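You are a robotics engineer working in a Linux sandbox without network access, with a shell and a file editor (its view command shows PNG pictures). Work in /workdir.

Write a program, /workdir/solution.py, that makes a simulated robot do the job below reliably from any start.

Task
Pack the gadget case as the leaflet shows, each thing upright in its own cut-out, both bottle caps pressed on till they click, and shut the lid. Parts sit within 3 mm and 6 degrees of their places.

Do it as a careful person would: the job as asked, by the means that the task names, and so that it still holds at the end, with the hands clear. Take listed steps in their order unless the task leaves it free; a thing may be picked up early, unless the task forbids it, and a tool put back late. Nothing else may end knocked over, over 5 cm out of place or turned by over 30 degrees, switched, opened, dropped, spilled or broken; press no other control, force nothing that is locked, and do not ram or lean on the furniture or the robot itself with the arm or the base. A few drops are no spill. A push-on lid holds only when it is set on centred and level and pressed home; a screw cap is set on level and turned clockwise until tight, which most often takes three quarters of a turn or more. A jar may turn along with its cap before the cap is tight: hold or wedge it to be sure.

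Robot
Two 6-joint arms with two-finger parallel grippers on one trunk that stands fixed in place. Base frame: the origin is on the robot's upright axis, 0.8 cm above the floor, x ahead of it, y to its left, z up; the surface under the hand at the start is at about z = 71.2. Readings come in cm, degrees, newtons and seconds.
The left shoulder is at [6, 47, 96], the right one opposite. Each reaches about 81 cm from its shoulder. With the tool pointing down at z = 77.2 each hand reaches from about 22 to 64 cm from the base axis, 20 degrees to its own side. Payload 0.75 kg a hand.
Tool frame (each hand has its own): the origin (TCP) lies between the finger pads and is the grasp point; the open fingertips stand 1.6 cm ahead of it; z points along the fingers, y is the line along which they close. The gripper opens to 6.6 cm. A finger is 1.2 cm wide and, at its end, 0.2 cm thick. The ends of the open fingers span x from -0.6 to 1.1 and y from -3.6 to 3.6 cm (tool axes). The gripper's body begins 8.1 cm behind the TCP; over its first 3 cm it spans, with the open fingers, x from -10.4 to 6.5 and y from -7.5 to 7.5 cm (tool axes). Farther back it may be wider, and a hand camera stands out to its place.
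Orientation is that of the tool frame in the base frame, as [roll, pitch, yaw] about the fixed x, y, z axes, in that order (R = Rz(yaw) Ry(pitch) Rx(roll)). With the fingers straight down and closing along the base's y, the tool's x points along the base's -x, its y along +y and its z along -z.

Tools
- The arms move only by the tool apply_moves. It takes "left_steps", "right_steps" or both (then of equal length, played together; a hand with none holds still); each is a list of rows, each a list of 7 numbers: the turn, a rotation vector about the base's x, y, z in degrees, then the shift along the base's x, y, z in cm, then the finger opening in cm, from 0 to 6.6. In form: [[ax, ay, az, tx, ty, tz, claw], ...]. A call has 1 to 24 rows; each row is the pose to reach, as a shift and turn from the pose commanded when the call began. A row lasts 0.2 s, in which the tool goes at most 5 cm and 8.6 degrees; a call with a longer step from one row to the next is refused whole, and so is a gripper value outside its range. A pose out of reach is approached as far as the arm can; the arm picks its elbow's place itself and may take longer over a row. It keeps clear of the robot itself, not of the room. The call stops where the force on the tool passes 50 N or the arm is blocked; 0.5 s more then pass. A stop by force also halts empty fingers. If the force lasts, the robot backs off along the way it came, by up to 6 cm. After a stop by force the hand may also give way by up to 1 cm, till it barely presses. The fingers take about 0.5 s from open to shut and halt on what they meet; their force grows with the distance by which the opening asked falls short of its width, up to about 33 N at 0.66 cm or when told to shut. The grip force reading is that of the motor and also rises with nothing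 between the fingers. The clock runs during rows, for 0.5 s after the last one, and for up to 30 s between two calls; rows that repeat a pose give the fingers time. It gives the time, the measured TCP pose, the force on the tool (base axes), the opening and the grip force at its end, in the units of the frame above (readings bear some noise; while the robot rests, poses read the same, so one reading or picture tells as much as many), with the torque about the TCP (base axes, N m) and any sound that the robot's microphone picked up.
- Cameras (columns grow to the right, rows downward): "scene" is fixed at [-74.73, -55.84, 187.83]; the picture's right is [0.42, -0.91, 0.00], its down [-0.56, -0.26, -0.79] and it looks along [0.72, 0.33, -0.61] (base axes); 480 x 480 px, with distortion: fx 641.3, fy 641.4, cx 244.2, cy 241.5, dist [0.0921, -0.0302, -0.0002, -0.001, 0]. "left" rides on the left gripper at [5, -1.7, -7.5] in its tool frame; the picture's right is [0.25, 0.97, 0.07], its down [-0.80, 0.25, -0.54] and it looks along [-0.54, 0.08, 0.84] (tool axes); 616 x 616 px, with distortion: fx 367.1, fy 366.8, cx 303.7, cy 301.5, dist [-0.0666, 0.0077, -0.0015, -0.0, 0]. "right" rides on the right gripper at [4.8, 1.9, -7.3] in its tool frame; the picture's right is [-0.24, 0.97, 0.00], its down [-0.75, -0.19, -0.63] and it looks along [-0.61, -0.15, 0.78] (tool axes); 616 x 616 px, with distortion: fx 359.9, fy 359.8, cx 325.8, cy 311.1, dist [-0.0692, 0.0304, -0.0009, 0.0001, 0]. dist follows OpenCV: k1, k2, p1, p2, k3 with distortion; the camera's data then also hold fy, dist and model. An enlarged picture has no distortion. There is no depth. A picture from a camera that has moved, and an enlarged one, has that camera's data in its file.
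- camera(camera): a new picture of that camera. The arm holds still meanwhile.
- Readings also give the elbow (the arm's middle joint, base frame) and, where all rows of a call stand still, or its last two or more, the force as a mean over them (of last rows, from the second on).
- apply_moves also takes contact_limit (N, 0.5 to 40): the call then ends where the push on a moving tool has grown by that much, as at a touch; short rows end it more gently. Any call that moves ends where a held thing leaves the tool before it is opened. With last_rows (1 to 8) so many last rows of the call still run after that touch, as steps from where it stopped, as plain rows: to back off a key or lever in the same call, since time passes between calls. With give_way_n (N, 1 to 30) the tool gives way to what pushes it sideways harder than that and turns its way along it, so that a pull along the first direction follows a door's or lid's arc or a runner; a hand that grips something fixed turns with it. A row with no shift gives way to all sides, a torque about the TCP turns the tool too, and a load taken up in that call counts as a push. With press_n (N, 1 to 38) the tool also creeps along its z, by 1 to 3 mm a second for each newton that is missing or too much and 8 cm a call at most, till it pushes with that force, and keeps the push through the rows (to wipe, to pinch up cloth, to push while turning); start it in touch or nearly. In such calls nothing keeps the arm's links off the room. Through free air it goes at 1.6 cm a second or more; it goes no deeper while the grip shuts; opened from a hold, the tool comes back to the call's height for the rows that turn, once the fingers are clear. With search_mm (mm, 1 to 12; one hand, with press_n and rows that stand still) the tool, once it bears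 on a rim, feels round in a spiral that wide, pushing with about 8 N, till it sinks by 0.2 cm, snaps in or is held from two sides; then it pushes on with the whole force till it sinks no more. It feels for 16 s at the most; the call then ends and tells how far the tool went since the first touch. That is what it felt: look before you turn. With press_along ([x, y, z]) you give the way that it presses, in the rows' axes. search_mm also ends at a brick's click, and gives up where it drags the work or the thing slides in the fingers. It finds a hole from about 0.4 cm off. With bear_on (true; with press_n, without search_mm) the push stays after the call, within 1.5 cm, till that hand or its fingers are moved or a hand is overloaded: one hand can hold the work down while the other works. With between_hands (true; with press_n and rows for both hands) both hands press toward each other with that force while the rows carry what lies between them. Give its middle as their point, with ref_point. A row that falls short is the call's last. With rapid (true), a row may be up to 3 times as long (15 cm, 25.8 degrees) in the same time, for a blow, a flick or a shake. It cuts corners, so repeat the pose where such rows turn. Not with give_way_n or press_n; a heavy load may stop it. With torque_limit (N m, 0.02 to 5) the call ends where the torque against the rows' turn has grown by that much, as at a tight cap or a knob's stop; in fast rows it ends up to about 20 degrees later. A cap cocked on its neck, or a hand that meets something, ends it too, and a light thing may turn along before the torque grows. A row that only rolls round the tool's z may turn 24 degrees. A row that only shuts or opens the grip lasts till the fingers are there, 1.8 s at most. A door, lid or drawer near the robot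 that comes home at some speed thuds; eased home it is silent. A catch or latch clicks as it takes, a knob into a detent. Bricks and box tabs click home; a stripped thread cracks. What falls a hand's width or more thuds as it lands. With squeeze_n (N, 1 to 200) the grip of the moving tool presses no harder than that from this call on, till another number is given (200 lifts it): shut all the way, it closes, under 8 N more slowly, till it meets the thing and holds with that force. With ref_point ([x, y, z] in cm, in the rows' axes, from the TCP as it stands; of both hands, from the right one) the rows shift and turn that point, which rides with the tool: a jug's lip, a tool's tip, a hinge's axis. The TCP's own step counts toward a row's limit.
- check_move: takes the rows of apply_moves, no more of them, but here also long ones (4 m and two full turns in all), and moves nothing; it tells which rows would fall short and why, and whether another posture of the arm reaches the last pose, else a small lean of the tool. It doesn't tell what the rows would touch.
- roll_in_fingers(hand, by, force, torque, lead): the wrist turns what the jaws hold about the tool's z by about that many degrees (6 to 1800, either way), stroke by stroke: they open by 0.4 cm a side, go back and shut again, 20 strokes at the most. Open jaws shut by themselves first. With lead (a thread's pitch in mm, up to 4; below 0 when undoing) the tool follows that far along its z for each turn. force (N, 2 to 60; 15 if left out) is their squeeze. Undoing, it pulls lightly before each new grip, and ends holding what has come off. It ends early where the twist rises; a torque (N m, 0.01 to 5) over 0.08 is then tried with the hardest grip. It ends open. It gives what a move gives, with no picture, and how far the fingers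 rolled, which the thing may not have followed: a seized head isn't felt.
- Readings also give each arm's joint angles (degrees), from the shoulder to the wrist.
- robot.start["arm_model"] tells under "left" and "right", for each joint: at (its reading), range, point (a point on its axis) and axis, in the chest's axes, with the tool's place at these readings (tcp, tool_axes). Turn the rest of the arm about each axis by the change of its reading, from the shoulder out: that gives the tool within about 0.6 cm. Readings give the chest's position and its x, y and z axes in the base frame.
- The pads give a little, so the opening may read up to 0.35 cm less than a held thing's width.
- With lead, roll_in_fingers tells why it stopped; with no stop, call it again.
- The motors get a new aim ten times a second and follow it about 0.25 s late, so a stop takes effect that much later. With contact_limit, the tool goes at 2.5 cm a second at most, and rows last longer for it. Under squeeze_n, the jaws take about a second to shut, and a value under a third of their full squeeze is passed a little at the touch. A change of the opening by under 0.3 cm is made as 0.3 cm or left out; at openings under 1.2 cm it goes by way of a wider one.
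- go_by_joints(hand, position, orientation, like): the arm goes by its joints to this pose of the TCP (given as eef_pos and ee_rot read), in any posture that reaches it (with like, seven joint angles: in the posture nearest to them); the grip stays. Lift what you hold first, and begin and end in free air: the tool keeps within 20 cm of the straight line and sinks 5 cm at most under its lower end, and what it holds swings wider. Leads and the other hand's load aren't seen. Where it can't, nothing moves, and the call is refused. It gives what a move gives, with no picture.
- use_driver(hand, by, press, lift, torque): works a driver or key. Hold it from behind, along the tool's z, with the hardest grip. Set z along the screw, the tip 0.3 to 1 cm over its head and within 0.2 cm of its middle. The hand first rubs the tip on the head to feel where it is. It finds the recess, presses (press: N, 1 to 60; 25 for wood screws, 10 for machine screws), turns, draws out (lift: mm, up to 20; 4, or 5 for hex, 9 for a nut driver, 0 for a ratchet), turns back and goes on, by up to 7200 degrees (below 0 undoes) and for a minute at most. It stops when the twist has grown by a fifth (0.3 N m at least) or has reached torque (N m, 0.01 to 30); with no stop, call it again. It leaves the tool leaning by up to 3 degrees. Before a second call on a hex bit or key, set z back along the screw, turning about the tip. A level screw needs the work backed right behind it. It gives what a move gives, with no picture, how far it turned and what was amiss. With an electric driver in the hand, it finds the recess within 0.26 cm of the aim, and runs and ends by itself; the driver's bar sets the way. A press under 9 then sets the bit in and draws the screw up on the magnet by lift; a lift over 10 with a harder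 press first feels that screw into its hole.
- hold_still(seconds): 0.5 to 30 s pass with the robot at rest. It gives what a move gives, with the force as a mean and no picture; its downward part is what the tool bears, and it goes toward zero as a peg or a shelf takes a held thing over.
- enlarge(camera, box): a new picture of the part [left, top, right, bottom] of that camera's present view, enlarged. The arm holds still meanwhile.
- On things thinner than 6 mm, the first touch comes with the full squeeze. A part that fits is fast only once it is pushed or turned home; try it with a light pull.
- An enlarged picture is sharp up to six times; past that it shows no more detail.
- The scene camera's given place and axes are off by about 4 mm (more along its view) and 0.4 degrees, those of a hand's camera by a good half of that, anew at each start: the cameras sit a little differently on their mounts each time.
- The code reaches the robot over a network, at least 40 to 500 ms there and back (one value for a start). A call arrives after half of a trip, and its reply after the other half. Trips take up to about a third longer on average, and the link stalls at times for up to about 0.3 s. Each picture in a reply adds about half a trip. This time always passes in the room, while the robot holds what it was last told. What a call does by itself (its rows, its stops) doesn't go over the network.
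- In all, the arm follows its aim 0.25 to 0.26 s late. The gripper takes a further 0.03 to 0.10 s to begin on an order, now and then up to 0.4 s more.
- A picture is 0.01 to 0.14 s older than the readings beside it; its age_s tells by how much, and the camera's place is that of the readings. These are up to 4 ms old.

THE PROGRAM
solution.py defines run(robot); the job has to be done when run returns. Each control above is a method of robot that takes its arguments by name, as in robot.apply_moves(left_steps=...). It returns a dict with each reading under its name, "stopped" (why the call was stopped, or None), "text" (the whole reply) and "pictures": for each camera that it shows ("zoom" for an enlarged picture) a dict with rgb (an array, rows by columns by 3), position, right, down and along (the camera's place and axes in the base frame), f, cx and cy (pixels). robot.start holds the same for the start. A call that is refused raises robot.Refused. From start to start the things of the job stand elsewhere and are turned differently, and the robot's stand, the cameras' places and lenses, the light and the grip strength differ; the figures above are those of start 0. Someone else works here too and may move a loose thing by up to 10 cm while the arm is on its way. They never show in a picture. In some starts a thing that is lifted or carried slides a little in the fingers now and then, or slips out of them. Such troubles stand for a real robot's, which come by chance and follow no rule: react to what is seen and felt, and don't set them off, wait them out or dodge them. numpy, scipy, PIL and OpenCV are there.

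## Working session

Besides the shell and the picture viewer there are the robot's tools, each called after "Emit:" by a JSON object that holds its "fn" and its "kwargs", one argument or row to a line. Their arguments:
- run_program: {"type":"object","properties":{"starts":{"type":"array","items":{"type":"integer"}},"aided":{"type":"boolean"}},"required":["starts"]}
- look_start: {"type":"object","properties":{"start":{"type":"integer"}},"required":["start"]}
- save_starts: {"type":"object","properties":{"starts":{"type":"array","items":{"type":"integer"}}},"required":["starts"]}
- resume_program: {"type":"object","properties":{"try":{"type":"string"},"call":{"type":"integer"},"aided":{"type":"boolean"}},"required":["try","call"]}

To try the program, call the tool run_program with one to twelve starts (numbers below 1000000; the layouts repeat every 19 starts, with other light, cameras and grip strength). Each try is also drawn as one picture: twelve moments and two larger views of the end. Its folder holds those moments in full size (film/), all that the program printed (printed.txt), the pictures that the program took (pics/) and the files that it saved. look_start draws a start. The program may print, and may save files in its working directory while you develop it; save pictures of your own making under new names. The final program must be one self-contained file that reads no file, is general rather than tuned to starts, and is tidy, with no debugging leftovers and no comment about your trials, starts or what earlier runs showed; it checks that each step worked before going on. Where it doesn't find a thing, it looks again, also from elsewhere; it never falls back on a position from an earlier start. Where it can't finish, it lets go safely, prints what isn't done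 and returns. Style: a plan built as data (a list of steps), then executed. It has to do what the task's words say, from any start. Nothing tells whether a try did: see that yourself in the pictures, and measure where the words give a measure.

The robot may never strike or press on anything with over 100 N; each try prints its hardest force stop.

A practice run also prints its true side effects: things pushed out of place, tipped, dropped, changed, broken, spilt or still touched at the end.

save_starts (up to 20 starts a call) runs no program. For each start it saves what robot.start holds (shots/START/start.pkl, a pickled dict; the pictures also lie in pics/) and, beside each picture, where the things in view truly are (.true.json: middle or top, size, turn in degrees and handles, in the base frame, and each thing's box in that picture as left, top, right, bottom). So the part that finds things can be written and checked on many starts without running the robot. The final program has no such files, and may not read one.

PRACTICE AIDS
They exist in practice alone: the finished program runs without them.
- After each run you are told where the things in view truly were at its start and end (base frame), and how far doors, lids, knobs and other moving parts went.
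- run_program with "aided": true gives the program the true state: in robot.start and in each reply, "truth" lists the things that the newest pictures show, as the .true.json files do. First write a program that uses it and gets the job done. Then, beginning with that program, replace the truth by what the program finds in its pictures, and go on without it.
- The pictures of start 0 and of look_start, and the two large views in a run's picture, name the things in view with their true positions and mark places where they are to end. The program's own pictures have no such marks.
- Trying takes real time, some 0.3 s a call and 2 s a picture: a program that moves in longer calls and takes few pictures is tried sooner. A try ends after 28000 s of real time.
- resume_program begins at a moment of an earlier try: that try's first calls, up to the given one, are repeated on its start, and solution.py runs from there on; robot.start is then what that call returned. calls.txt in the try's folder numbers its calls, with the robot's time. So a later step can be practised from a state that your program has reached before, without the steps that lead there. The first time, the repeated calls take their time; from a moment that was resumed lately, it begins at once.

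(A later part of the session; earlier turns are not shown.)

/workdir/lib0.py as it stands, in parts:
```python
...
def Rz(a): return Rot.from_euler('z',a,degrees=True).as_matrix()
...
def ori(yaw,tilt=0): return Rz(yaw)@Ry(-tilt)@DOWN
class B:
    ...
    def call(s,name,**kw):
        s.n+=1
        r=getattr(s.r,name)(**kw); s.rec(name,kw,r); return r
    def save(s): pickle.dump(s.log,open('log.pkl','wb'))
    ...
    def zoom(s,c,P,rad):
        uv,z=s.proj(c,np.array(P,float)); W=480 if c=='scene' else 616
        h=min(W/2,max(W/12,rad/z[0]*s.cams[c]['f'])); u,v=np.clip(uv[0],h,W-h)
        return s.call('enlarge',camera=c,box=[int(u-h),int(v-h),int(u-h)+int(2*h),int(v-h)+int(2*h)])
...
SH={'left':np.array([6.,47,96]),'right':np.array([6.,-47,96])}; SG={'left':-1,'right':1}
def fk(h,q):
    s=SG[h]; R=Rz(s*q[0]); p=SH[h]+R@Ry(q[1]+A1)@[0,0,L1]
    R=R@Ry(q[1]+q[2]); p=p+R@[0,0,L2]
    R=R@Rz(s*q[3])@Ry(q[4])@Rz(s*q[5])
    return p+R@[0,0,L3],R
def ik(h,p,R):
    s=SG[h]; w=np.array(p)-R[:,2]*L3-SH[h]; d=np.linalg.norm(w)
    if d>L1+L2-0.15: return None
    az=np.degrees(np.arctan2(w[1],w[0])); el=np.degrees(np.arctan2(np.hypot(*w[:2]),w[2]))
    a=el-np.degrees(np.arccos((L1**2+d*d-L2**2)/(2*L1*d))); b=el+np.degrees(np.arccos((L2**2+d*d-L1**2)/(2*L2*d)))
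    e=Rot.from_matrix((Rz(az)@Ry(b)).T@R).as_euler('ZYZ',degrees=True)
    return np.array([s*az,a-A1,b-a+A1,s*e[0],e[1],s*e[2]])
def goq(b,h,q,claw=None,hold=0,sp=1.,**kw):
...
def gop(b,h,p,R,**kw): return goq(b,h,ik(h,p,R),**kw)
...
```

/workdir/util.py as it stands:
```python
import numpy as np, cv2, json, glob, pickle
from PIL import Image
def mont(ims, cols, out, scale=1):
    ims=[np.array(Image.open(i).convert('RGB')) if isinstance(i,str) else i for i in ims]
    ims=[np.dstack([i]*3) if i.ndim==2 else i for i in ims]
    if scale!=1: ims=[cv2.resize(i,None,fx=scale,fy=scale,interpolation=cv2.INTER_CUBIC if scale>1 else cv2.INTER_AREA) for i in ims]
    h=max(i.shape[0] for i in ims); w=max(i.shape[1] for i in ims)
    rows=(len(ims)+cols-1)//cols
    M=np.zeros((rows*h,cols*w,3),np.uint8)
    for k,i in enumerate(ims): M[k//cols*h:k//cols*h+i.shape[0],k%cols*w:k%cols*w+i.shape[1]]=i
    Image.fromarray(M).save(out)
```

```bash
cd /workdir; cat >> util.py <<'E'
def plot(panels,out,cols=3,W=420,H=280):
    ims=[]
    C=[(200,0,0),(0,120,0),(0,0,220),(200,120,0),(150,0,150),(0,150,150),(0,0,0)]
    for title,series in panels:
        im=np.full((H,W,3),255,np.uint8)
        X=np.concatenate([s[0] for s in series]);Y=np.concatenate([s[1] for s in series])
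        x0,x1,y0,y1=np.nanmin(X),np.nanmax(X)+1e-9,np.nanmin(Y),np.nanmax(Y)+1e-9
        f=lambda x,y:np.c_[45+(np.array(x)-x0)/(x1-x0)*(W-55),H-20-(np.array(y)-y0)/(y1-y0)*(H-40)].astype(np.int32)
        for t in np.linspace(0,1,5):
            a=f([x0],[y0+t*(y1-y0)])[0]; cv2.line(im,tuple(a),(W-10,a[1]),(220,)*3); cv2.putText(im,'%.3g'%(y0+t*(y1-y0)),(0,a[1]+4),0,.35,(0,0,0))
            a=f([x0+t*(x1-x0)],[y0])[0]; cv2.line(im,tuple(a),(a[0],20),(220,)*3); cv2.putText(im,'%.3g'%(x0+t*(x1-x0)),(a[0]-22,H-5),0,.35,(0,0,0))
        for k,s in enumerate(series):
            P=f(s[0],s[1])
            if len(s)<3: cv2.polylines(im,[P],False,C[k%7])
            for p in P: cv2.circle(im,tuple(p),1,C[k%7],-1)
        cv2.putText(im,title,(50,13),0,.45,(0,0,0)); ims.append(im)
    mont(ims,cols,out)
E
cat > an1.py <<'E'
from util import *
from lib0 import *
np.set_printoptions(precision=2,suppress=True,linewidth=170)
L=pickle.load(open('runs/005_start0/log.pkl','rb'))[1:]
h='right'
def jac(h,q):
    p,R=fk(h,q);J=np.zeros((6,6))
    for j in range(6):
        d=np.zeros(6);d[j]=1e-3;p2,R2=fk(h,q+d);J[:3,j]=(p2-p)/100/np.radians(1e-3);J[3:,j]=Rot.from_matrix(R2@R.T).as_rotvec()/np.radians(1e-3)
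    return J
QC=np.array([ik(h,*l['cmd'][h]) for l in L]);Q=np.array([ik(h,l['st'][h+'_eef_pos'],Rot.from_euler('xyz',l['st'][h+'_ee_rot'],degrees=True).as_matrix()) for l in L])
T=np.array([jac(h,q).T@np.r_[l['st'][h+'_wrist_force'],l['st'][h+'_torque']] for q,l in zip(Q,L)])
P=[]
for j in range(6):
    s=slice(2+24*j,3+24*j+24);P.append((f'j{j} q vs cmd',[(QC[s,j],Q[s,j])]))
n=np.arange(len(L))
for j in range(6): P.append((f'j{j} q-cmd',[(n,Q[:,j]-QC[:,j])]))
for j in range(6): P.append((f'j{j} tau vs q-cmd',[(Q[:,j]-QC[:,j],T[:,j],1)]))
plot(P,'tmp/a.png',6,300,230)
E
python3 an1.py
```

```text
(no output)
```

View /workdir/tmp/a.png

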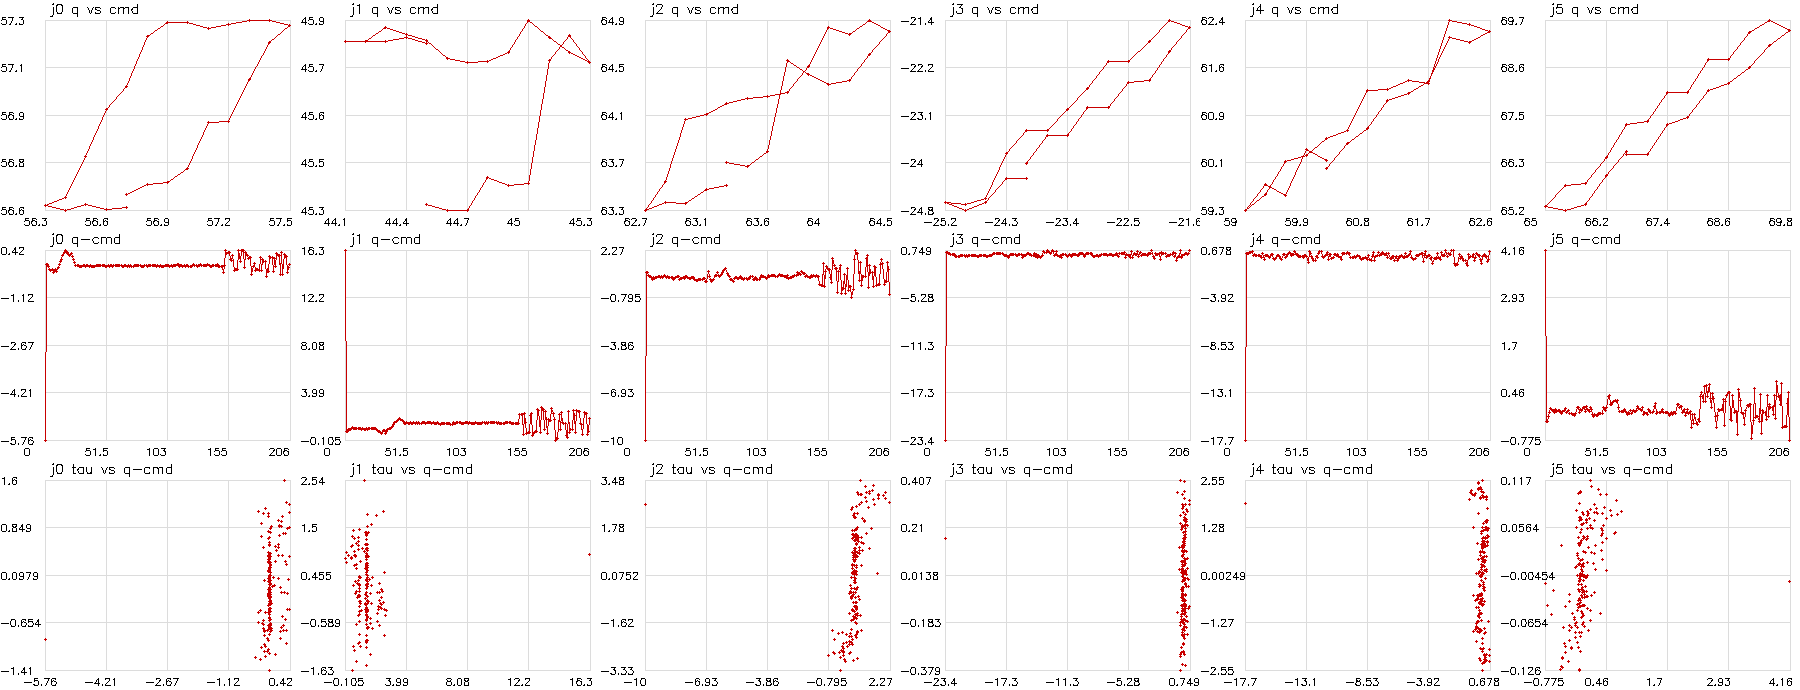

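```bash
cd /workdir; cat >> an1.py <<'E'
p0,R0=L[1]['cmd'][h]
for i in list(range(0,76))+list(range(147,175)):
    l=L[i];st=l['st']; qj=np.delete(st[h+'_joint angles'],2)
    print(i,l['call'][0],'c',l['cmd'][h][0]-p0,'p',st[h+'_eef_pos']-p0,(QC[i]-QC[1])[:3],(qj-QC[1])[[0,1,2,4]].round(1),np.round(st[h+'_wrist_force']))
E
python3 an1.py | sed 's/  */ /g; s/\[ /[/g; s/ \]/]/g'
```

```text
0 g c [-15.57 -2.08 6.72] p [-0.49 -0.56 -1.22] [5.72 -15.69 10.94] [-0. 0.5 0.9 0.4] [-5. -8. 0.]
1 h c [0. 0. 0.] p [-0.4 -0.54 -1.21] [0. 0. 0.] [-0. 0.6 0.7 0.4] [-6. -8. 1.]
2 h c [0. 0. 0.] p [-0.4 -0.54 -1.21] [0. 0. 0.] [-0. 0.6 0.7 0.4] [-6. -9. 0.]
3 a c [-0.08 0.07 0.] p [-0.37 -0.46 -1.2] [0.1 -0. -0.] [-0. 0.8 0.5 0.4] [-6. -10. 0.]
4 a c [-0.16 0.13 0.] p [-0.37 -0.46 -1.21] [0.2 -0. -0.] [-0. 0.8 0.5 0.4] [-5. -10. 2.]
5 a c [-0.24 0.2 0.] p [-0.37 -0.43 -1.2] [0.3 -0. -0.] [-0. 0.8 0.4 0.5] [-3. -6. 1.]
6 a c [-0.32 0.26 0.] p [-0.47 -0.32 -1.22] [0.4 0. 0.] [0.2 0.8 0.4 0.5] [-3. -4. 0.]
7 a c [-0.39 0.33 0.] p [-0.46 -0.24 -1.2] [0.5 -0. -0.] [0.2 0.8 0.4 0.2] [-1. -4. 0.]
8 a c [-0.47 0.4 -0.] p [-0.56 -0.12 -1.2] [0.6 0. -0.] [0.3 0.8 0.4 0.2] [-1. -3. 1.]
9 a c [-0.55 0.46 0.] p [-0.6 -0.07 -1.19] [0.7 -0. -0.] [0.5 0.8 0.4 0.2] [-2. -2. 2.]
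10 a c [-0.63 0.53 0.] p [-0.65 -0.03 -1.18] [0.8 -0. -0.] [0.5 0.8 0.4 0.2] [-2. -4. 1.]
11 a c [-0.55 0.46 0.] p [-0.67 -0.03 -1.18] [0.7 -0. -0.] [0.5 0.8 0.4 0.2] [-3. -6. 1.]
12 a c [-0.47 0.4 -0.] p [-0.67 -0.03 -1.18] [0.6 0. -0.] [0.5 0.8 0.4 0.2] [-2. -4. 1.]
13 a c [-0.39 0.33 0.] p [-0.65 0.01 -1.18] [0.5 -0. -0.] [0.5 0.8 0.4 0.1] [0. 0. 0.]
14 a c [-0.32 0.26 0.] p [-0.65 0.02 -1.18] [0.4 0. 0.] [0.5 0.8 0.4 0.] [2. 4. 1.]
15 a c [-0.24 0.2 0.] p [-0.69 -0.1 -1.17] [0.3 -0. -0.] [0.5 0.8 0.4 0.5] [-3. -5. 1.]
16 a c [-0.16 0.13 0.] p [-0.64 0.06 -1.16] [0.2 -0. -0.] [0.5 0.8 0.4 -0.1] [-0. 3. 1.]
17 a c [-0.08 0.07 0.] p [-0.63 -0.08 -1.18] [0.1 -0. -0.] [0.5 0.8 0.4 0.2] [-3. -3. 0.]
18 a c [-0. 0. 0.] p [-0.49 -0.17 -1.16] [0. -0. -0.] [0.3 0.8 0.4 0.2] [-2. -2. 1.]
19 a c [0.08 -0.07 0.] p [-0.43 -0.23 -1.16] [-0.1 0. 0.] [0.2 0.8 0.4 0.2] [-2. -3. 0.]
20 a c [0.16 -0.13 -0.] p [-0.3 -0.3 -1.17] [-0.2 -0. 0.] [0.1 0.8 0.4 0.1] [-0. -0. 1.]
21 a c [0.24 -0.2 0.] p [-0.19 -0.35 -1.15] [-0.3 0. 0.] [-0.1 0.8 0.4 0.] [-1. 1. 0.]
22 a c [0.31 -0.27 0.] p [-0.2 -0.47 -1.18] [-0.4 0. 0.] [-0.1 0.8 0.4 0.3] [-4. -4. 0.]
23 a c [0.24 -0.2 0.] p [-0.19 -0.48 -1.18] [-0.3 0. 0.] [-0.1 0.8 0.4 0.3] [-1. -2. 0.]
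24 a c [0.16 -0.13 -0.] p [-0.12 -0.3 -1.14] [-0.2 -0. 0.] [-0.1 0.8 0.4 -0.2] [2. 5. 1.]
25 a c [0.08 -0.07 0.] p [-0.12 -0.29 -1.14] [-0.1 0. 0.] [-0.1 0.8 0.4 -0.2] [2. 3. 1.]
26 a c [-0. 0. 0.] p [-0.13 -0.33 -1.15] [0. -0. -0.] [-0.1 0.8 0.4 -0.1] [-1. -3. 0.]
27 a c [-0.01 -0.01 -0.1] p [-0.18 -0.45 -1.17] [0. 0.1 0.] [-0.1 0.8 0.4 0.2] [-3. -5. 0.]
28 a c [-0.02 -0.03 -0.2] p [-0.18 -0.45 -1.17] [0. 0.2 0.] [-0.1 0.8 0.4 0.2] [-2. -4. 1.]
29 a c [-0.03 -0.04 -0.31] p [-0.12 -0.37 -1.18] [0. 0.3 0.] [-0.1 0.8 0.4 0.] [1. 0. 1.]
30 a c [-0.04 -0.06 -0.41] p [-0.11 -0.34 -1.18] [0. 0.4 0.] [-0.1 0.8 0.4 -0.1] [0. -0. 2.]
31 a c [-0.05 -0.07 -0.51] p [-0.11 -0.31 -1.2] [0. 0.5 0.] [-0.1 0.8 0.5 -0.3] [2. 2. 2.]
32 a c [-0.06 -0.09 -0.61] p [-0.23 -0.54 -1.63] [0. 0.6 0.] [-0.1 1.3 0.5 0.2] [-4. -6. 1.]
33 a c [-0.07 -0.11 -0.71] p [-0.22 -0.51 -1.64] [0. 0.7 -0.] [-0.1 1.3 0.5 0.1] [-2. -3. 4.]
34 a c [-0.08 -0.12 -0.82] p [-0.18 -0.47 -1.62] [0. 0.8 0.] [-0.1 1.3 0.5 -0.1] [0. -0. 2.]
35 a c [-0.07 -0.11 -0.71] p [-0.22 -0.52 -1.67] [0. 0.7 -0.] [-0.1 1.3 0.5 0.1] [-3. -6. 1.]
36 a c [-0.06 -0.09 -0.61] p [-0.23 -0.54 -1.67] [0. 0.6 0.] [-0.1 1.3 0.5 0.2] [-2. -4. 2.]
37 a c [-0.05 -0.07 -0.51] p [-0.23 -0.61 -1.7] [0. 0.5 0.] [-0.1 1.3 0.5 0.4] [-5. -8. 0.]
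38 a c [-0.04 -0.06 -0.41] p [-0.22 -0.56 -1.61] [0. 0.4 0.] [-0.1 1.3 0.4 0.4] [-2. -3. 1.]
39 a c [-0.03 -0.04 -0.31] p [-0.21 -0.51 -1.61] [0. 0.3 0.] [-0.1 1.3 0.4 0.2] [-1. -2. 1.]
40 a c [-0.02 -0.03 -0.2] p [-0.25 -0.53 -1.63] [0. 0.2 0.] [-0.1 1.3 0.4 0.3] [-4. -6. -0.]
41 a c [-0.01 -0.01 -0.1] p [-0.27 -0.53 -1.64] [0. 0.1 0.] [-0.1 1.3 0.4 0.3] [-3. -3. -1.]
42 a c [-0. 0. 0.] p [-0.3 -0.55 -1.65] [0. -0. -0.] [-0.1 1.3 0.3 0.6] [-4. -7. -1.]
43 a c [0.01 0.01 0.1] p [-0.27 -0.43 -1.63] [0. -0.1 -0.] [-0.1 1.3 0.3 0.2] [2. 2. -0.]
44 a c [0.02 0.03 0.2] p [-0.27 -0.42 -1.63] [0. -0.2 0.] [-0.1 1.3 0.3 0.2] [0. 1. -0.]
45 a c [0.03 0.04 0.31] p [-0.25 -0.4 -1.62] [0. -0.3 0.] [-0.1 1.3 0.3 0.1] [4. 6. -1.]
46 a c [0.04 0.06 0.41] p [-0.25 -0.4 -1.62] [0. -0.4 0.] [-0.1 1.3 0.3 0.1] [2. 2. -1.]
47 a c [0.03 0.04 0.31] p [-0.25 -0.4 -1.62] [0. -0.3 0.] [-0.1 1.3 0.3 0.1] [3. 3. -1.]
48 a c [0.02 0.03 0.2] p [-0.25 -0.4 -1.62] [0. -0.2 0.] [-0.1 1.3 0.3 0.1] [3. 4. -1.]
49 a c [0.01 0.01 0.1] p [-0.23 -0.38 -1.64] [0. -0.1 -0.] [-0.1 1.3 0.4 -0.1] [5. 7. -0.]
50 a c [-0. 0. 0.] p [-0.23 -0.48 -1.64] [0. -0. -0.] [-0.1 1.3 0.4 0.2] [2. 2. -0.]
51 a c [-0.04 -0.06 -0.09] p [-0.19 -0.5 -1.62] [0. -0. 0.15] [-0.1 1.3 0.4 0.2] [1. 2. 0.]
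52 a c [-0.08 -0.12 -0.17] p [-0.21 -0.51 -1.71] [0. -0. 0.3] [-0.1 1.3 0.6 0.] [5. 7. 0.]
53 a c [-0.12 -0.18 -0.26] p [-0.31 -0.64 -2.01] [0. -0. 0.45] [-0.1 1.3 1.1 -0.4] [5. 7. -1.]
54 a c [-0.16 -0.24 -0.35] p [-0.44 -0.94 -2.05] [0. -0. 0.6] [-0.1 1.3 1.1 0.5] [-3. -6. 0.]
55 a c [-0.2 -0.3 -0.43] p [-0.45 -0.81 -2.05] [0. 0. 0.75] [-0.1 1.3 1.1 0.3] [0. 1. -1.]
56 a c [-0.24 -0.36 -0.52] p [-0.42 -0.75 -2.03] [0. -0. 0.9] [-0.1 1.3 1.1 0.1] [3. 4. 0.]
57 a c [-0.28 -0.42 -0.6] p [-0.43 -0.76 -2.1] [0. -0. 1.05] [-0.1 1.3 1.3 -0.2] [4. 6. 0.]
58 a c [-0.32 -0.48 -0.69] p [-0.5 -0.79 -2.27] [0. -0. 1.2] [-0.1 1.3 1.6 -0.4] [5. 6. -0.]
59 a c [-0.28 -0.42 -0.6] p [-0.51 -0.81 -2.29] [0. -0. 1.05] [-0.1 1.3 1.6 -0.4] [2. 3. 0.]
60 a c [-0.24 -0.36 -0.52] p [-0.53 -0.89 -2.28] [0. -0. 0.9] [-0.1 1.3 1.6 -0.1] [-2. -4. -0.]
61 a c [-0.2 -0.3 -0.43] p [-0.54 -0.9 -2.28] [0. 0. 0.75] [-0.1 1.3 1.6 0.] [-1. -3. -1.]
62 a c [-0.16 -0.24 -0.35] p [-0.52 -0.89 -2.18] [0. -0. 0.6] [-0.1 1.3 1.4 0.3] [-4. -7. -0.]
63 a c [-0.12 -0.18 -0.26] p [-0.47 -0.83 -1.99] [0. -0. 0.45] [-0.1 1.3 1. 0.5] [-4. -4. -0.]
64 a c [-0.08 -0.12 -0.17] p [-0.47 -0.82 -1.99] [0. -0. 0.3] [-0.1 1.3 1. 0.5] [-3. -3. -0.]
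65 a c [-0.04 -0.06 -0.09] p [-0.28 -0.73 -1.94] [0. -0. 0.15] [-0.1 1.3 1. 0.1] [2. -1. -1.]
66 a c [-0. 0. 0.] p [-0.32 -0.66 -1.94] [0. -0. -0.] [-0.1 1.3 1. -0.1] [-2. -2. -1.]
67 a c [0.04 0.06 0.09] p [-0.32 -0.62 -1.9] [0. 0. -0.15] [-0.1 1.3 0.9 0.] [-3. -5. -1.]
68 a c [0.08 0.12 0.17] p [-0.32 -0.62 -1.82] [0. 0. -0.3] [-0.1 1.3 0.7 0.1] [-2. -3. -2.]
69 a c [0.12 0.18 0.26] p [-0.26 -0.5 -1.62] [0. -0. -0.45] [-0.1 1.3 0.3 0.5] [-3. -7. -2.]
70 a c [0.16 0.24 0.35] p [-0.12 -0.19 -1.46] [0. -0. -0.6] [-0.1 1.3 0.1 -0.3] [4. 5. -1.]
71 a c [0.12 0.18 0.26] p [-0.17 -0.39 -1.49] [0. -0. -0.45] [-0.1 1.3 0.1 0.3] [-2. -2. -0.]
72 a c [0.08 0.12 0.17] p [-0.15 -0.38 -1.48] [0. 0. -0.3] [-0.1 1.3 0.1 0.2] [2. 2. 0.]
73 a c [0.04 0.06 0.09] p [-0.11 -0.33 -1.49] [0. 0. -0.15] [-0.1 1.3 0.2 -0.1] [5. 7. 0.]
74 a c [-0. 0. 0.] p [-0.12 -0.36 -1.54] [0. -0. -0.] [-0.1 1.3 0.3 -0.1] [5. 6. -0.]
75 a c [-0.08 0.04 -0.03] p [-0.35 -0.45 -1.67] [0. 0. 0.] [-0.1 1.3 0.3 0.3] [-3. -3. -1.]
147 a c [0.08 -0.08 0.38] p [-0.15 -0.54 -1.79] [0.03 -0.8 0.98] [-0.1 1.3 0.9 -0.5] [8. 10. -1.]
148 h c [0.08 -0.08 0.38] p [-0.15 -0.55 -1.8] [0.03 -0.8 0.98] [-0.1 1.3 0.9 -0.5] [7. 10. -2.]
149 h c [0.08 -0.08 0.38] p [-0.15 -0.55 -1.8] [0.03 -0.8 0.98] [-0.1 1.3 0.9 -0.5] [6. 10. -2.]
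150 a c [0.78 0.57 -0.42] p [0.62 -0.07 -1.61] [0.24 3.32 -5.16] [-0.1 3.7 -3.9 2.6] [-6. -10. 1.]
151 a c [-1.4 -0.13 -0.75] p [-1.67 -0.55 -2.93] [1.65 -0.76 3.2] [1.6 1.4 3.1 -0.6] [6. 9. -2.]
152 a c [0.25 0.63 -0.08] p [-0.49 0.08 -2.09] [-0. -0.09 0.65] [0.4 1.3 1.6 -2.3] [-3. -5. -1.]
153 a c [0.54 0.06 -0.45] p [-0.12 -0.25 -1.63] [-0.03 1.66 -2.04] [0.3 2.1 -0.9 1.1] [-6. -9. 2.]
154 h c [0.54 0.06 -0.45] p [-0.08 -0.27 -1.62] [-0.03 1.66 -2.04] [0.3 2.2 -1.1 1.3] [-6. -10. 1.]
155 h c [0.54 0.06 -0.45] p [-0.08 -0.27 -1.62] [-0.03 1.66 -2.04] [0.3 2.2 -1.1 1.3] [-6. -9. 1.]
156 a c [-0.61 -0.13 -0.1] p [-0.98 -0.56 -2.38] [0.18 -1.42 2.78] [0.3 0.6 3.2 -2.] [7. 10. -2.]
157 a c [-0.39 -0.08 0.47] p [-0.84 -0.38 -1.88] [0.2 -3.3 5.85] [0.3 -1.2 6.1 -5.8] [7. 9. -2.]
158 a c [0.81 0.47 0.16] p [0.26 0.1 -1.1] [-1.2 2.06 -4.83] [-1. 2.3 -3.2 1.8] [-6. -9. 0.]
159 a c [1.08 0.79 0.21] p [0.85 0.17 -1.08] [-0.24 3.74 -7.5] [-0.5 4.2 -6.1 4.1] [-7. -10. 1.]
160 h c [1.08 0.79 0.21] p [0.89 0.21 -1.1] [-0.24 3.74 -7.5] [-0.4 4.3 -6.5 4.3] [-7. -11. 1.]
161 h c [1.08 0.79 0.21] p [0.89 0.21 -1.1] [-0.24 3.74 -7.5] [-0.4 4.3 -6.5 4.3] [-7. -11. 1.]
162 a c [-0.77 0.24 0.26] p [-0.93 -0.16 -2.11] [1.24 -1.47 2.79] [1. 1.1 2.2 -1.4] [6. 10. -3.]
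163 a c [-0.26 -0.7 1.04] p [-1.04 -1.17 -1.92] [-0.15 -1.69 0.93] [0.3 0.8 1.7 1.6] [-1. 0. -3.]
164 a c [0.95 0.79 0.38] p [0.48 0.4 -0.94] [0.12 4.52 -9.29] [0.2 5.1 -8.2 6.6] [-6. -10. 0.]
165 a c [0.6 -0.37 1.09] p [0.07 -0.41 -1.39] [-0.23 -0.21 -1.47] [0.2 2.5 -2. 2.6] [6. 10. -2.]
166 h c [0.6 -0.37 1.09] p [0.03 -0.42 -1.41] [-0.23 -0.21 -1.47] [0.2 2.3 -1.6 2.2] [7. 11. -2.]
167 h c [0.6 -0.37 1.09] p [0.03 -0.42 -1.41] [-0.23 -0.21 -1.47] [0.2 2.3 -1.6 2.2] [7. 12. -1.]
168 a c [0.03 1.2 0.11] p [-0.16 0.68 -1.13] [1.12 3.3 -6.31] [1. 4. -5.6 4.5] [-6. -10. 0.]
169 a c [-0.77 0.38 0.35] p [-1.23 0.28 -1.76] [0.63 -2.55 4.46] [1. -0.2 3.8 -3.8] [6. 10. -2.]
170 a c [-0.17 0.94 -0.26] p [-0.7 0.62 -1.35] [0.66 2.16 -3.68] [0.9 2.6 -2.8 2.2] [-7. -10. -0.]
171 a c [0.1 -0.35 -0.8] p [-0.23 -0.45 -2.31] [-0.23 1.12 -0.7] [-0.1 2.7 -1.1 1.4] [4. 7. -1.]
172 h c [0.1 -0.35 -0.8] p [-0.29 -0.52 -2.39] [-0.23 1.12 -0.7] [-0.1 2.7 -0.9 1.3] [4. 7. 0.]
173 h c [0.1 -0.35 -0.8] p [-0.29 -0.52 -2.39] [-0.23 1.12 -0.7] [-0.1 2.7 -0.9 1.3] [4. 7. -0.]
174 a c [-0.1 -0.64 0.52] p [-0.11 -1.1 -1.75] [0.29 -1.13 1.42] [-0.1 1.4 0.7 1.2] [6. 10. -2.]
```

```bash
cd /workdir
python3 -c "
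from util import *
from scipy.optimize import linprog
np.set_printoptions(precision=3,suppress=True,linewidth=170)
D={}
for i in range(19):
    for c in ['scene','left','right']:
        for t in json.load(open(f'shots/{i}/pics/000_{c}.true.json'))['things']: D.setdefault(t['name'],{})[i]=t
s=np.array([(D['gadget case'][i]['size'][0]+D['gadget case'][i]['size'][1]+D['foam insert'][i]['size'][0]) for i in range(19)]);s/=25.8+18.5+24.9
print(s)
for n,d in D.items():
    I=list(d);S=np.array([d[i]['size'] for i in I])
    print(n,((S-.05)/s[I,None]).max(0),((S+.05)/s[I,None]).min(0))
"
cat lib0.py > solution.py; cat >> solution.py <<'E'
def lookq(b,h,target,yaw,tilt,dist,flip=False,off=(0,-0.3)):
    R=ori(yaw,tilt)
    if flip: R=R@Rz(180)
    t,Rc=b.mount[h]; d=R@Rc@np.array([off[0],off[1],1]); d/=np.linalg.norm(d)
    q=ik(h,np.array(target)-d*dist-R@t,R)
    if q is None or abs(q[5])>172 or q[1]>69 or q[4]>124: print('skip',h,target,yaw,tilt,flip,q); return False
    goq(b,h,q,hold=2); return True
def run(robot):
    b=B(robot)
    c=b.truth['gadget case']; C=np.array(c['centre']); yaw=c['yaw']+90
    park={'left':np.array([33.,35,100]),'right':np.array([33.,-35,100])}
    for h in SH:
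        p,R=park[h],ori(0)
        b.call('go_by_joints',hand=h,position=p.tolist(),orientation=[180,0,180]); b.cmd[h]=(p,R)
        b.call('camera',camera=h)
    b.call('camera',camera='scene')
    b.zoom('scene',C+[4,0,5],20); b.zoom('scene',C,15)
    for h in SH:
        s=SG[h]
        gop(b,h,[30,-s*15,98],ori(0))
        for dx,dy,y,t,d,f in [(-4,0,0,0,26,0),(-4,-4*s,0,10,18,0),(-4,-4*s,0,20,15,0),(0,0,0,20,20,0),(3,-4*s,0,25,16,0),(3,-4*s,40*s,25,16,0),(-3,0,40*s,20,20,0),(-3,-2*s,90*s,20,20,0),(-4,-6*s,90*s,0,24,0),(-5,-4*s,0,0,30,0),(-8,-4*s,0,25,30,1),(-3,-4*s,0,30,20,1),(0,-5*s,0,35,17,1),(-8,-4*s,0,25,30,1)]:
            if lookq(b,h,C+Rz(yaw)@[dx,dy,0],yaw+y,t,d,f): b.call('camera',camera=h)
        gop(b,h,[30,-s*15,100],ori(0))
        gop(b,h,park[h],ori(0))
    # hands look at each other
    gop(b,'right',[30,-12,95],ori(0),hold=2)
    lookq(b,'left',[30,-12,102],-90,65,40,off=(0,-.1))
    for y in (0,90):
        for cl in (6.6,2.5):
            gop(b,'right',[30,-12,95],ori(y),claw=cl,hold=4); b.zoom('left',[30,-12,102],13)
    b.save()
E
```

```text
[0.996 1.    0.964 0.977 1.033 1.007 0.98  1.006 0.973 1.038 0.968 0.973 1.    1.032 0.988 1.012 1.026 0.98  0.978]
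gadget case [25.809 18.477  4.815] [25.829 18.516  4.822]
foam insert [24.87   9.481  3.85 ] [24.89   9.491  3.856]
mini battery bank [4.043 8.092 2.303] [4.045 8.093 2.314]
folding charger [3.465 5.579 2.501] [3.476 5.585 2.504]
fast charger [2.681 4.043 2.501] [2.705 4.045 2.504]
travel mouse [5.014 8.092 2.681] [5.009 8.093 2.705]
cologne bottle [2.883 2.883 6.251] [2.909 2.909 6.277]
lip balm [1.816 1.816 6.35 ] [1.829 1.829 6.352]
travel adaptor [3.07  3.07  5.014] [3.086 3.086 5.009]
mini flashlight [2.603 2.603 6.55 ] [2.603 2.603 6.559]
body mist bottle [3.465 2.108 5.971] [3.476 2.117 5.971]
earbud case [4.236 5.579 2.303] [4.236 5.585 2.314]
card reader [2.108 5.388 1.919] [2.117 5.398 1.928]
cable reel [4.236 4.236 2.159] [4.236 4.236 2.169]
mint tin [2.883 4.815 1.919] [2.909 4.822 1.928]
cologne cap [2.108 2.108 1.638] [2.117 2.117 1.641]
mist cap [1.75 1.75 1.55] [1.85 1.85 1.65]
```

Emit:
{"fn": "run_program", "kwargs": {
  "starts": [1],
  "aided": true
}}

```text
start 1: the program ran to its end; ended at 133 s after 81 calls; force stops 0; side effects: none; picture: runs/006_start1/film.png
truly, at the start (base frame, cm): gadget case middle [42.9, 2.0, 73.7], turned -87.0 degrees; foam insert middle [54.8, -27.8, 73.7], turned 95.0 degrees; mini battery bank middle [40.4, -19.5, 72.9], turned 93.0 degrees; folding charger middle [31.7, 26.9, 73.0], turned 42.0 degrees; fast charger middle [36.6, 44.1, 73.0], turned 26.0 degrees; travel mouse middle [48.2, 41.8, 73.1], turned -9.0 degrees; cologne bottle middle [47.9, 33.2, 74.9], turned 33.0 degrees; lip balm middle [44.0, -34.1, 74.9], turned -120.0 degrees; travel adaptor middle [42.3, -28.9, 74.3], turned -24.0 degrees; body mist bottle middle [38.8, 34.8, 74.7], turned 131.0 degrees; earbud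 case middle [49.7, 27.2, 72.9], turned 144.0 degrees; card reader middle [34.4, -25.4, 72.7], turned -137.0 degrees; cable reel middle [31.8, 34.8, 72.8], turned -119.0 degrees; mint tin middle [38.4, 28.1, 72.7], turned 140.0 degrees; cologne cap middle [35.7, -35.7, 72.6], turned 78.0 degrees; mist cap middle [40.4, -38.1, 72.6], turned 98.0 degrees
truly, at the end (base frame, cm): gadget case middle [34.8, 2.1, 73.7], turned -88.0 degrees; foam insert middle [54.8, -27.8, 73.7], turned 95.0 degrees; mini battery bank middle [40.4, -19.5, 72.9], turned 93.0 degrees; folding charger middle [31.7, 26.9, 73.0], turned 42.0 degrees; fast charger middle [36.6, 44.1, 73.0], turned 26.0 degrees; travel mouse middle [48.2, 41.8, 73.1], turned -9.0 degrees; cologne bottle middle [47.9, 33.2, 74.9], turned 33.0 degrees; lip balm middle [44.0, -34.1, 74.9], turned -120.0 degrees; travel adaptor middle [42.3, -28.9, 74.3], turned -24.0 degrees; mini flashlight middle [27.4, 43.7, 75.0], turned -156.0 degrees; body mist bottle middle [38.8, 34.8, 74.7], turned 131.0 degrees; earbud case middle [49.7, 27.2, 72.9], turned 144.0 degrees; card reader middle [34.4, -25.4, 72.7], turned -137.0 degrees; cable reel middle [31.8, 34.8, 72.8], turned -119.0 degrees; mint tin middle [38.4, 28.1, 72.7], turned 140.0 degrees; cologne cap middle [35.7, -35.7, 72.6], turned 78.0 degrees
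```

```bash
cd /workdir
cat >> util.py <<'E'
def pics(run):
    out=[]
    for l in pickle.load(open(f'runs/{run}/log.pkl','rb')):
        for c,p in l['r']['pictures'].items():
            p=dict(p); p['rgb']=cv2.imdecode(p.pop('png'),1); p['n']=l['n']; p['cam']=l['kw'].get('camera',c); p['kind']=c; p['st']=l['st']; p['cmd']=l.get('cmd'); p['truth']={t['name']:t for t in l['r'].get('truth') or []}; out.append(p)
    return out
def lab(im,t):
    im=np.ascontiguousarray(im).copy(); cv2.putText(im,str(t),(5,25),0,.8,(255,255,0),2); return im
E
python3 -c "
from util import *
P=pics('006_start1')[3:]
print([(p['n'],p['truth'].get('gadget case',{}).get('centre',[0])[0]) for p in P])
mont([lab(p['rgb'] if p['cam']=='scene' else p['rgb'][::-1,::-1],p['n']) for p in P[:20]],5,'tmp/a.png',0.55)
mont([lab(p['rgb'][::-1,::-1],p['n']) for p in P[-4:]],4,'tmp/b.png',0.7)
"
```

```text
[(2, 42.9), (4, 42.9), (5, 42.9), (6, 42.9), (7, 42.9), (10, 42.9), (12, 34.7), (14, 34.7), (16, 34.7), (18, 34.7), (20, 34.8), (22, 34.8), (24, 34.8), (26, 34.8), (28, 34.8), (31, 34.8), (33, 34.8), (35, 34.8), (37, 34.8), (42, 34.8), (44, 34.8), (46, 34.8), (48, 34.8), (50, 34.8), (52, 34.8), (54, 34.8), (56, 34.8), (58, 34.8), (60, 34.8), (63, 34.8), (65, 34.8), (67, 34.8), (69, 34.8), (75, 34.8), (77, 34.8), (79, 34.8), (81, 34.8)]
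```

View /workdir/tmp/a.png

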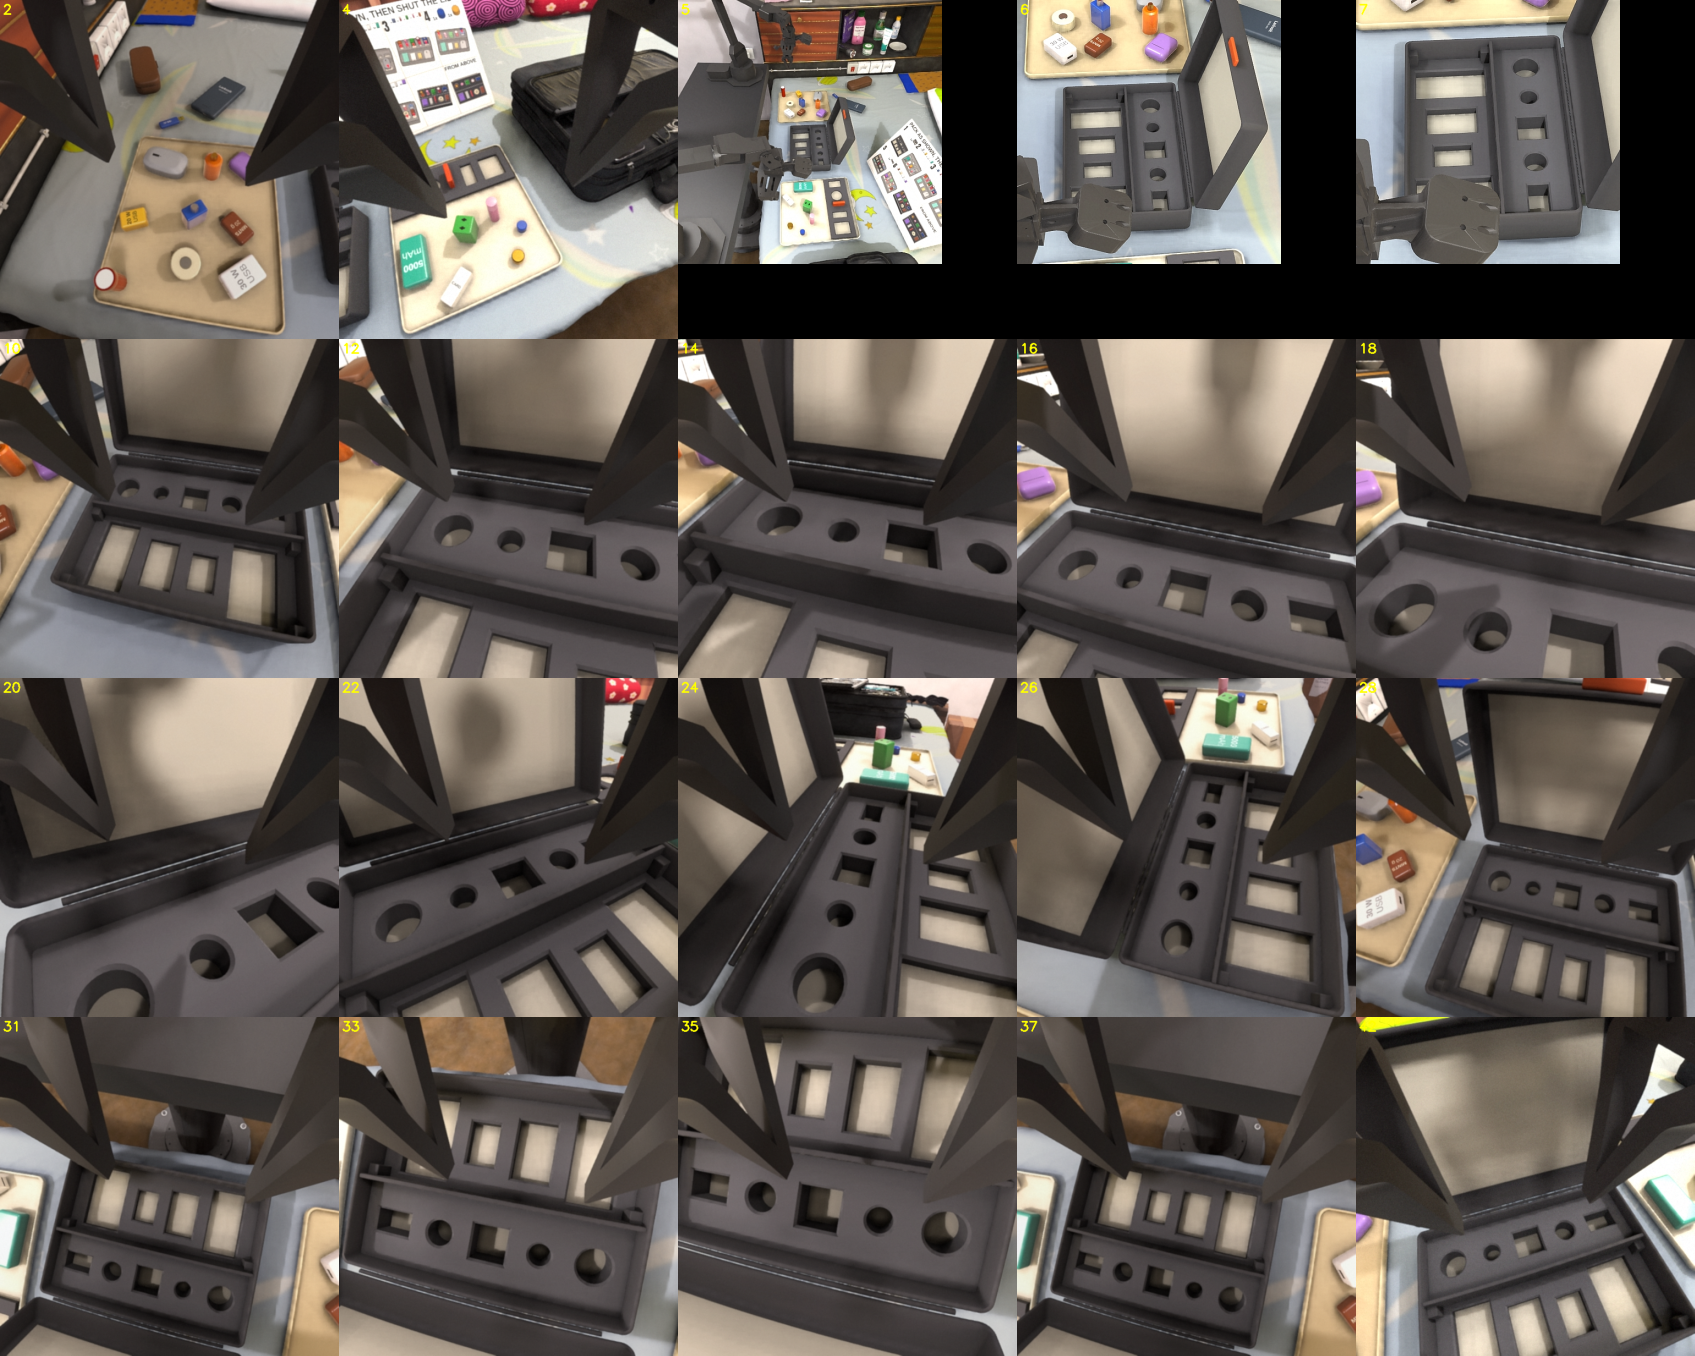

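View /workdir/tmp/b.png

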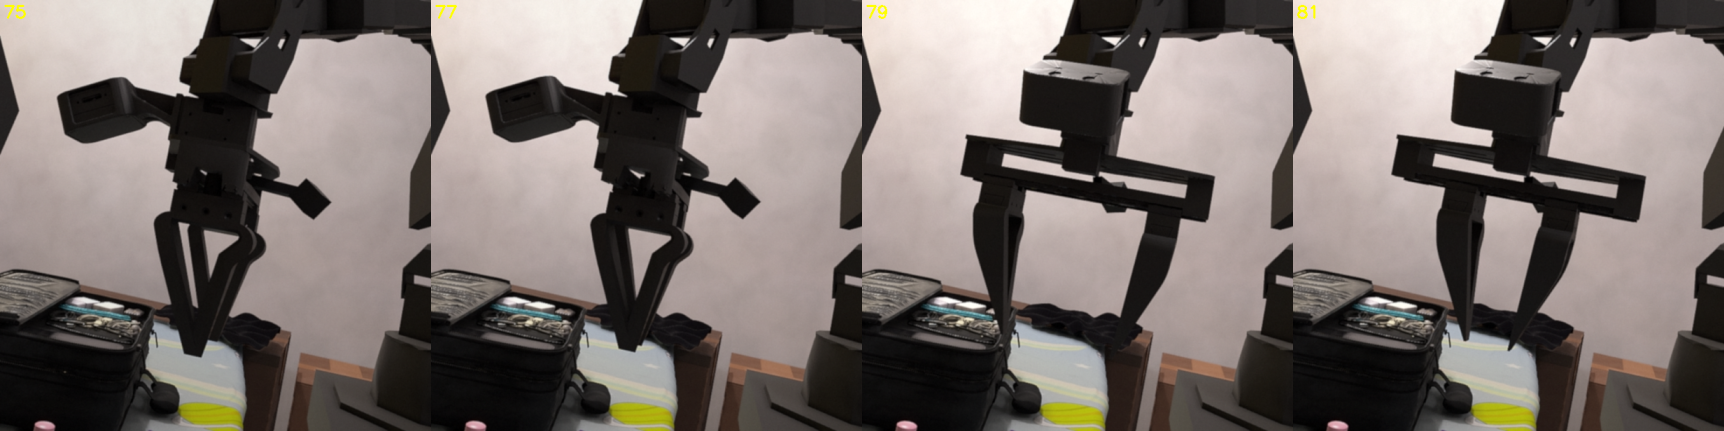

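```bash
cd /workdir
python3 -c "
from util import *
P={p['n']:p for p in pics('006_start1')}
g=lambda im:(255*(im/255.)**.6).astype(np.uint8)
mont([g(P[10]['rgb'][::-1,::-1][180:580]),g(P[33]['rgb'][::-1,::-1][80:480]),g(P[26]['rgb'][::-1,::-1][216:]),g(P[58]['rgb'][::-1,::-1][216:])],2,'tmp/a.png',1.4)
"
```

```text
(no output)
```

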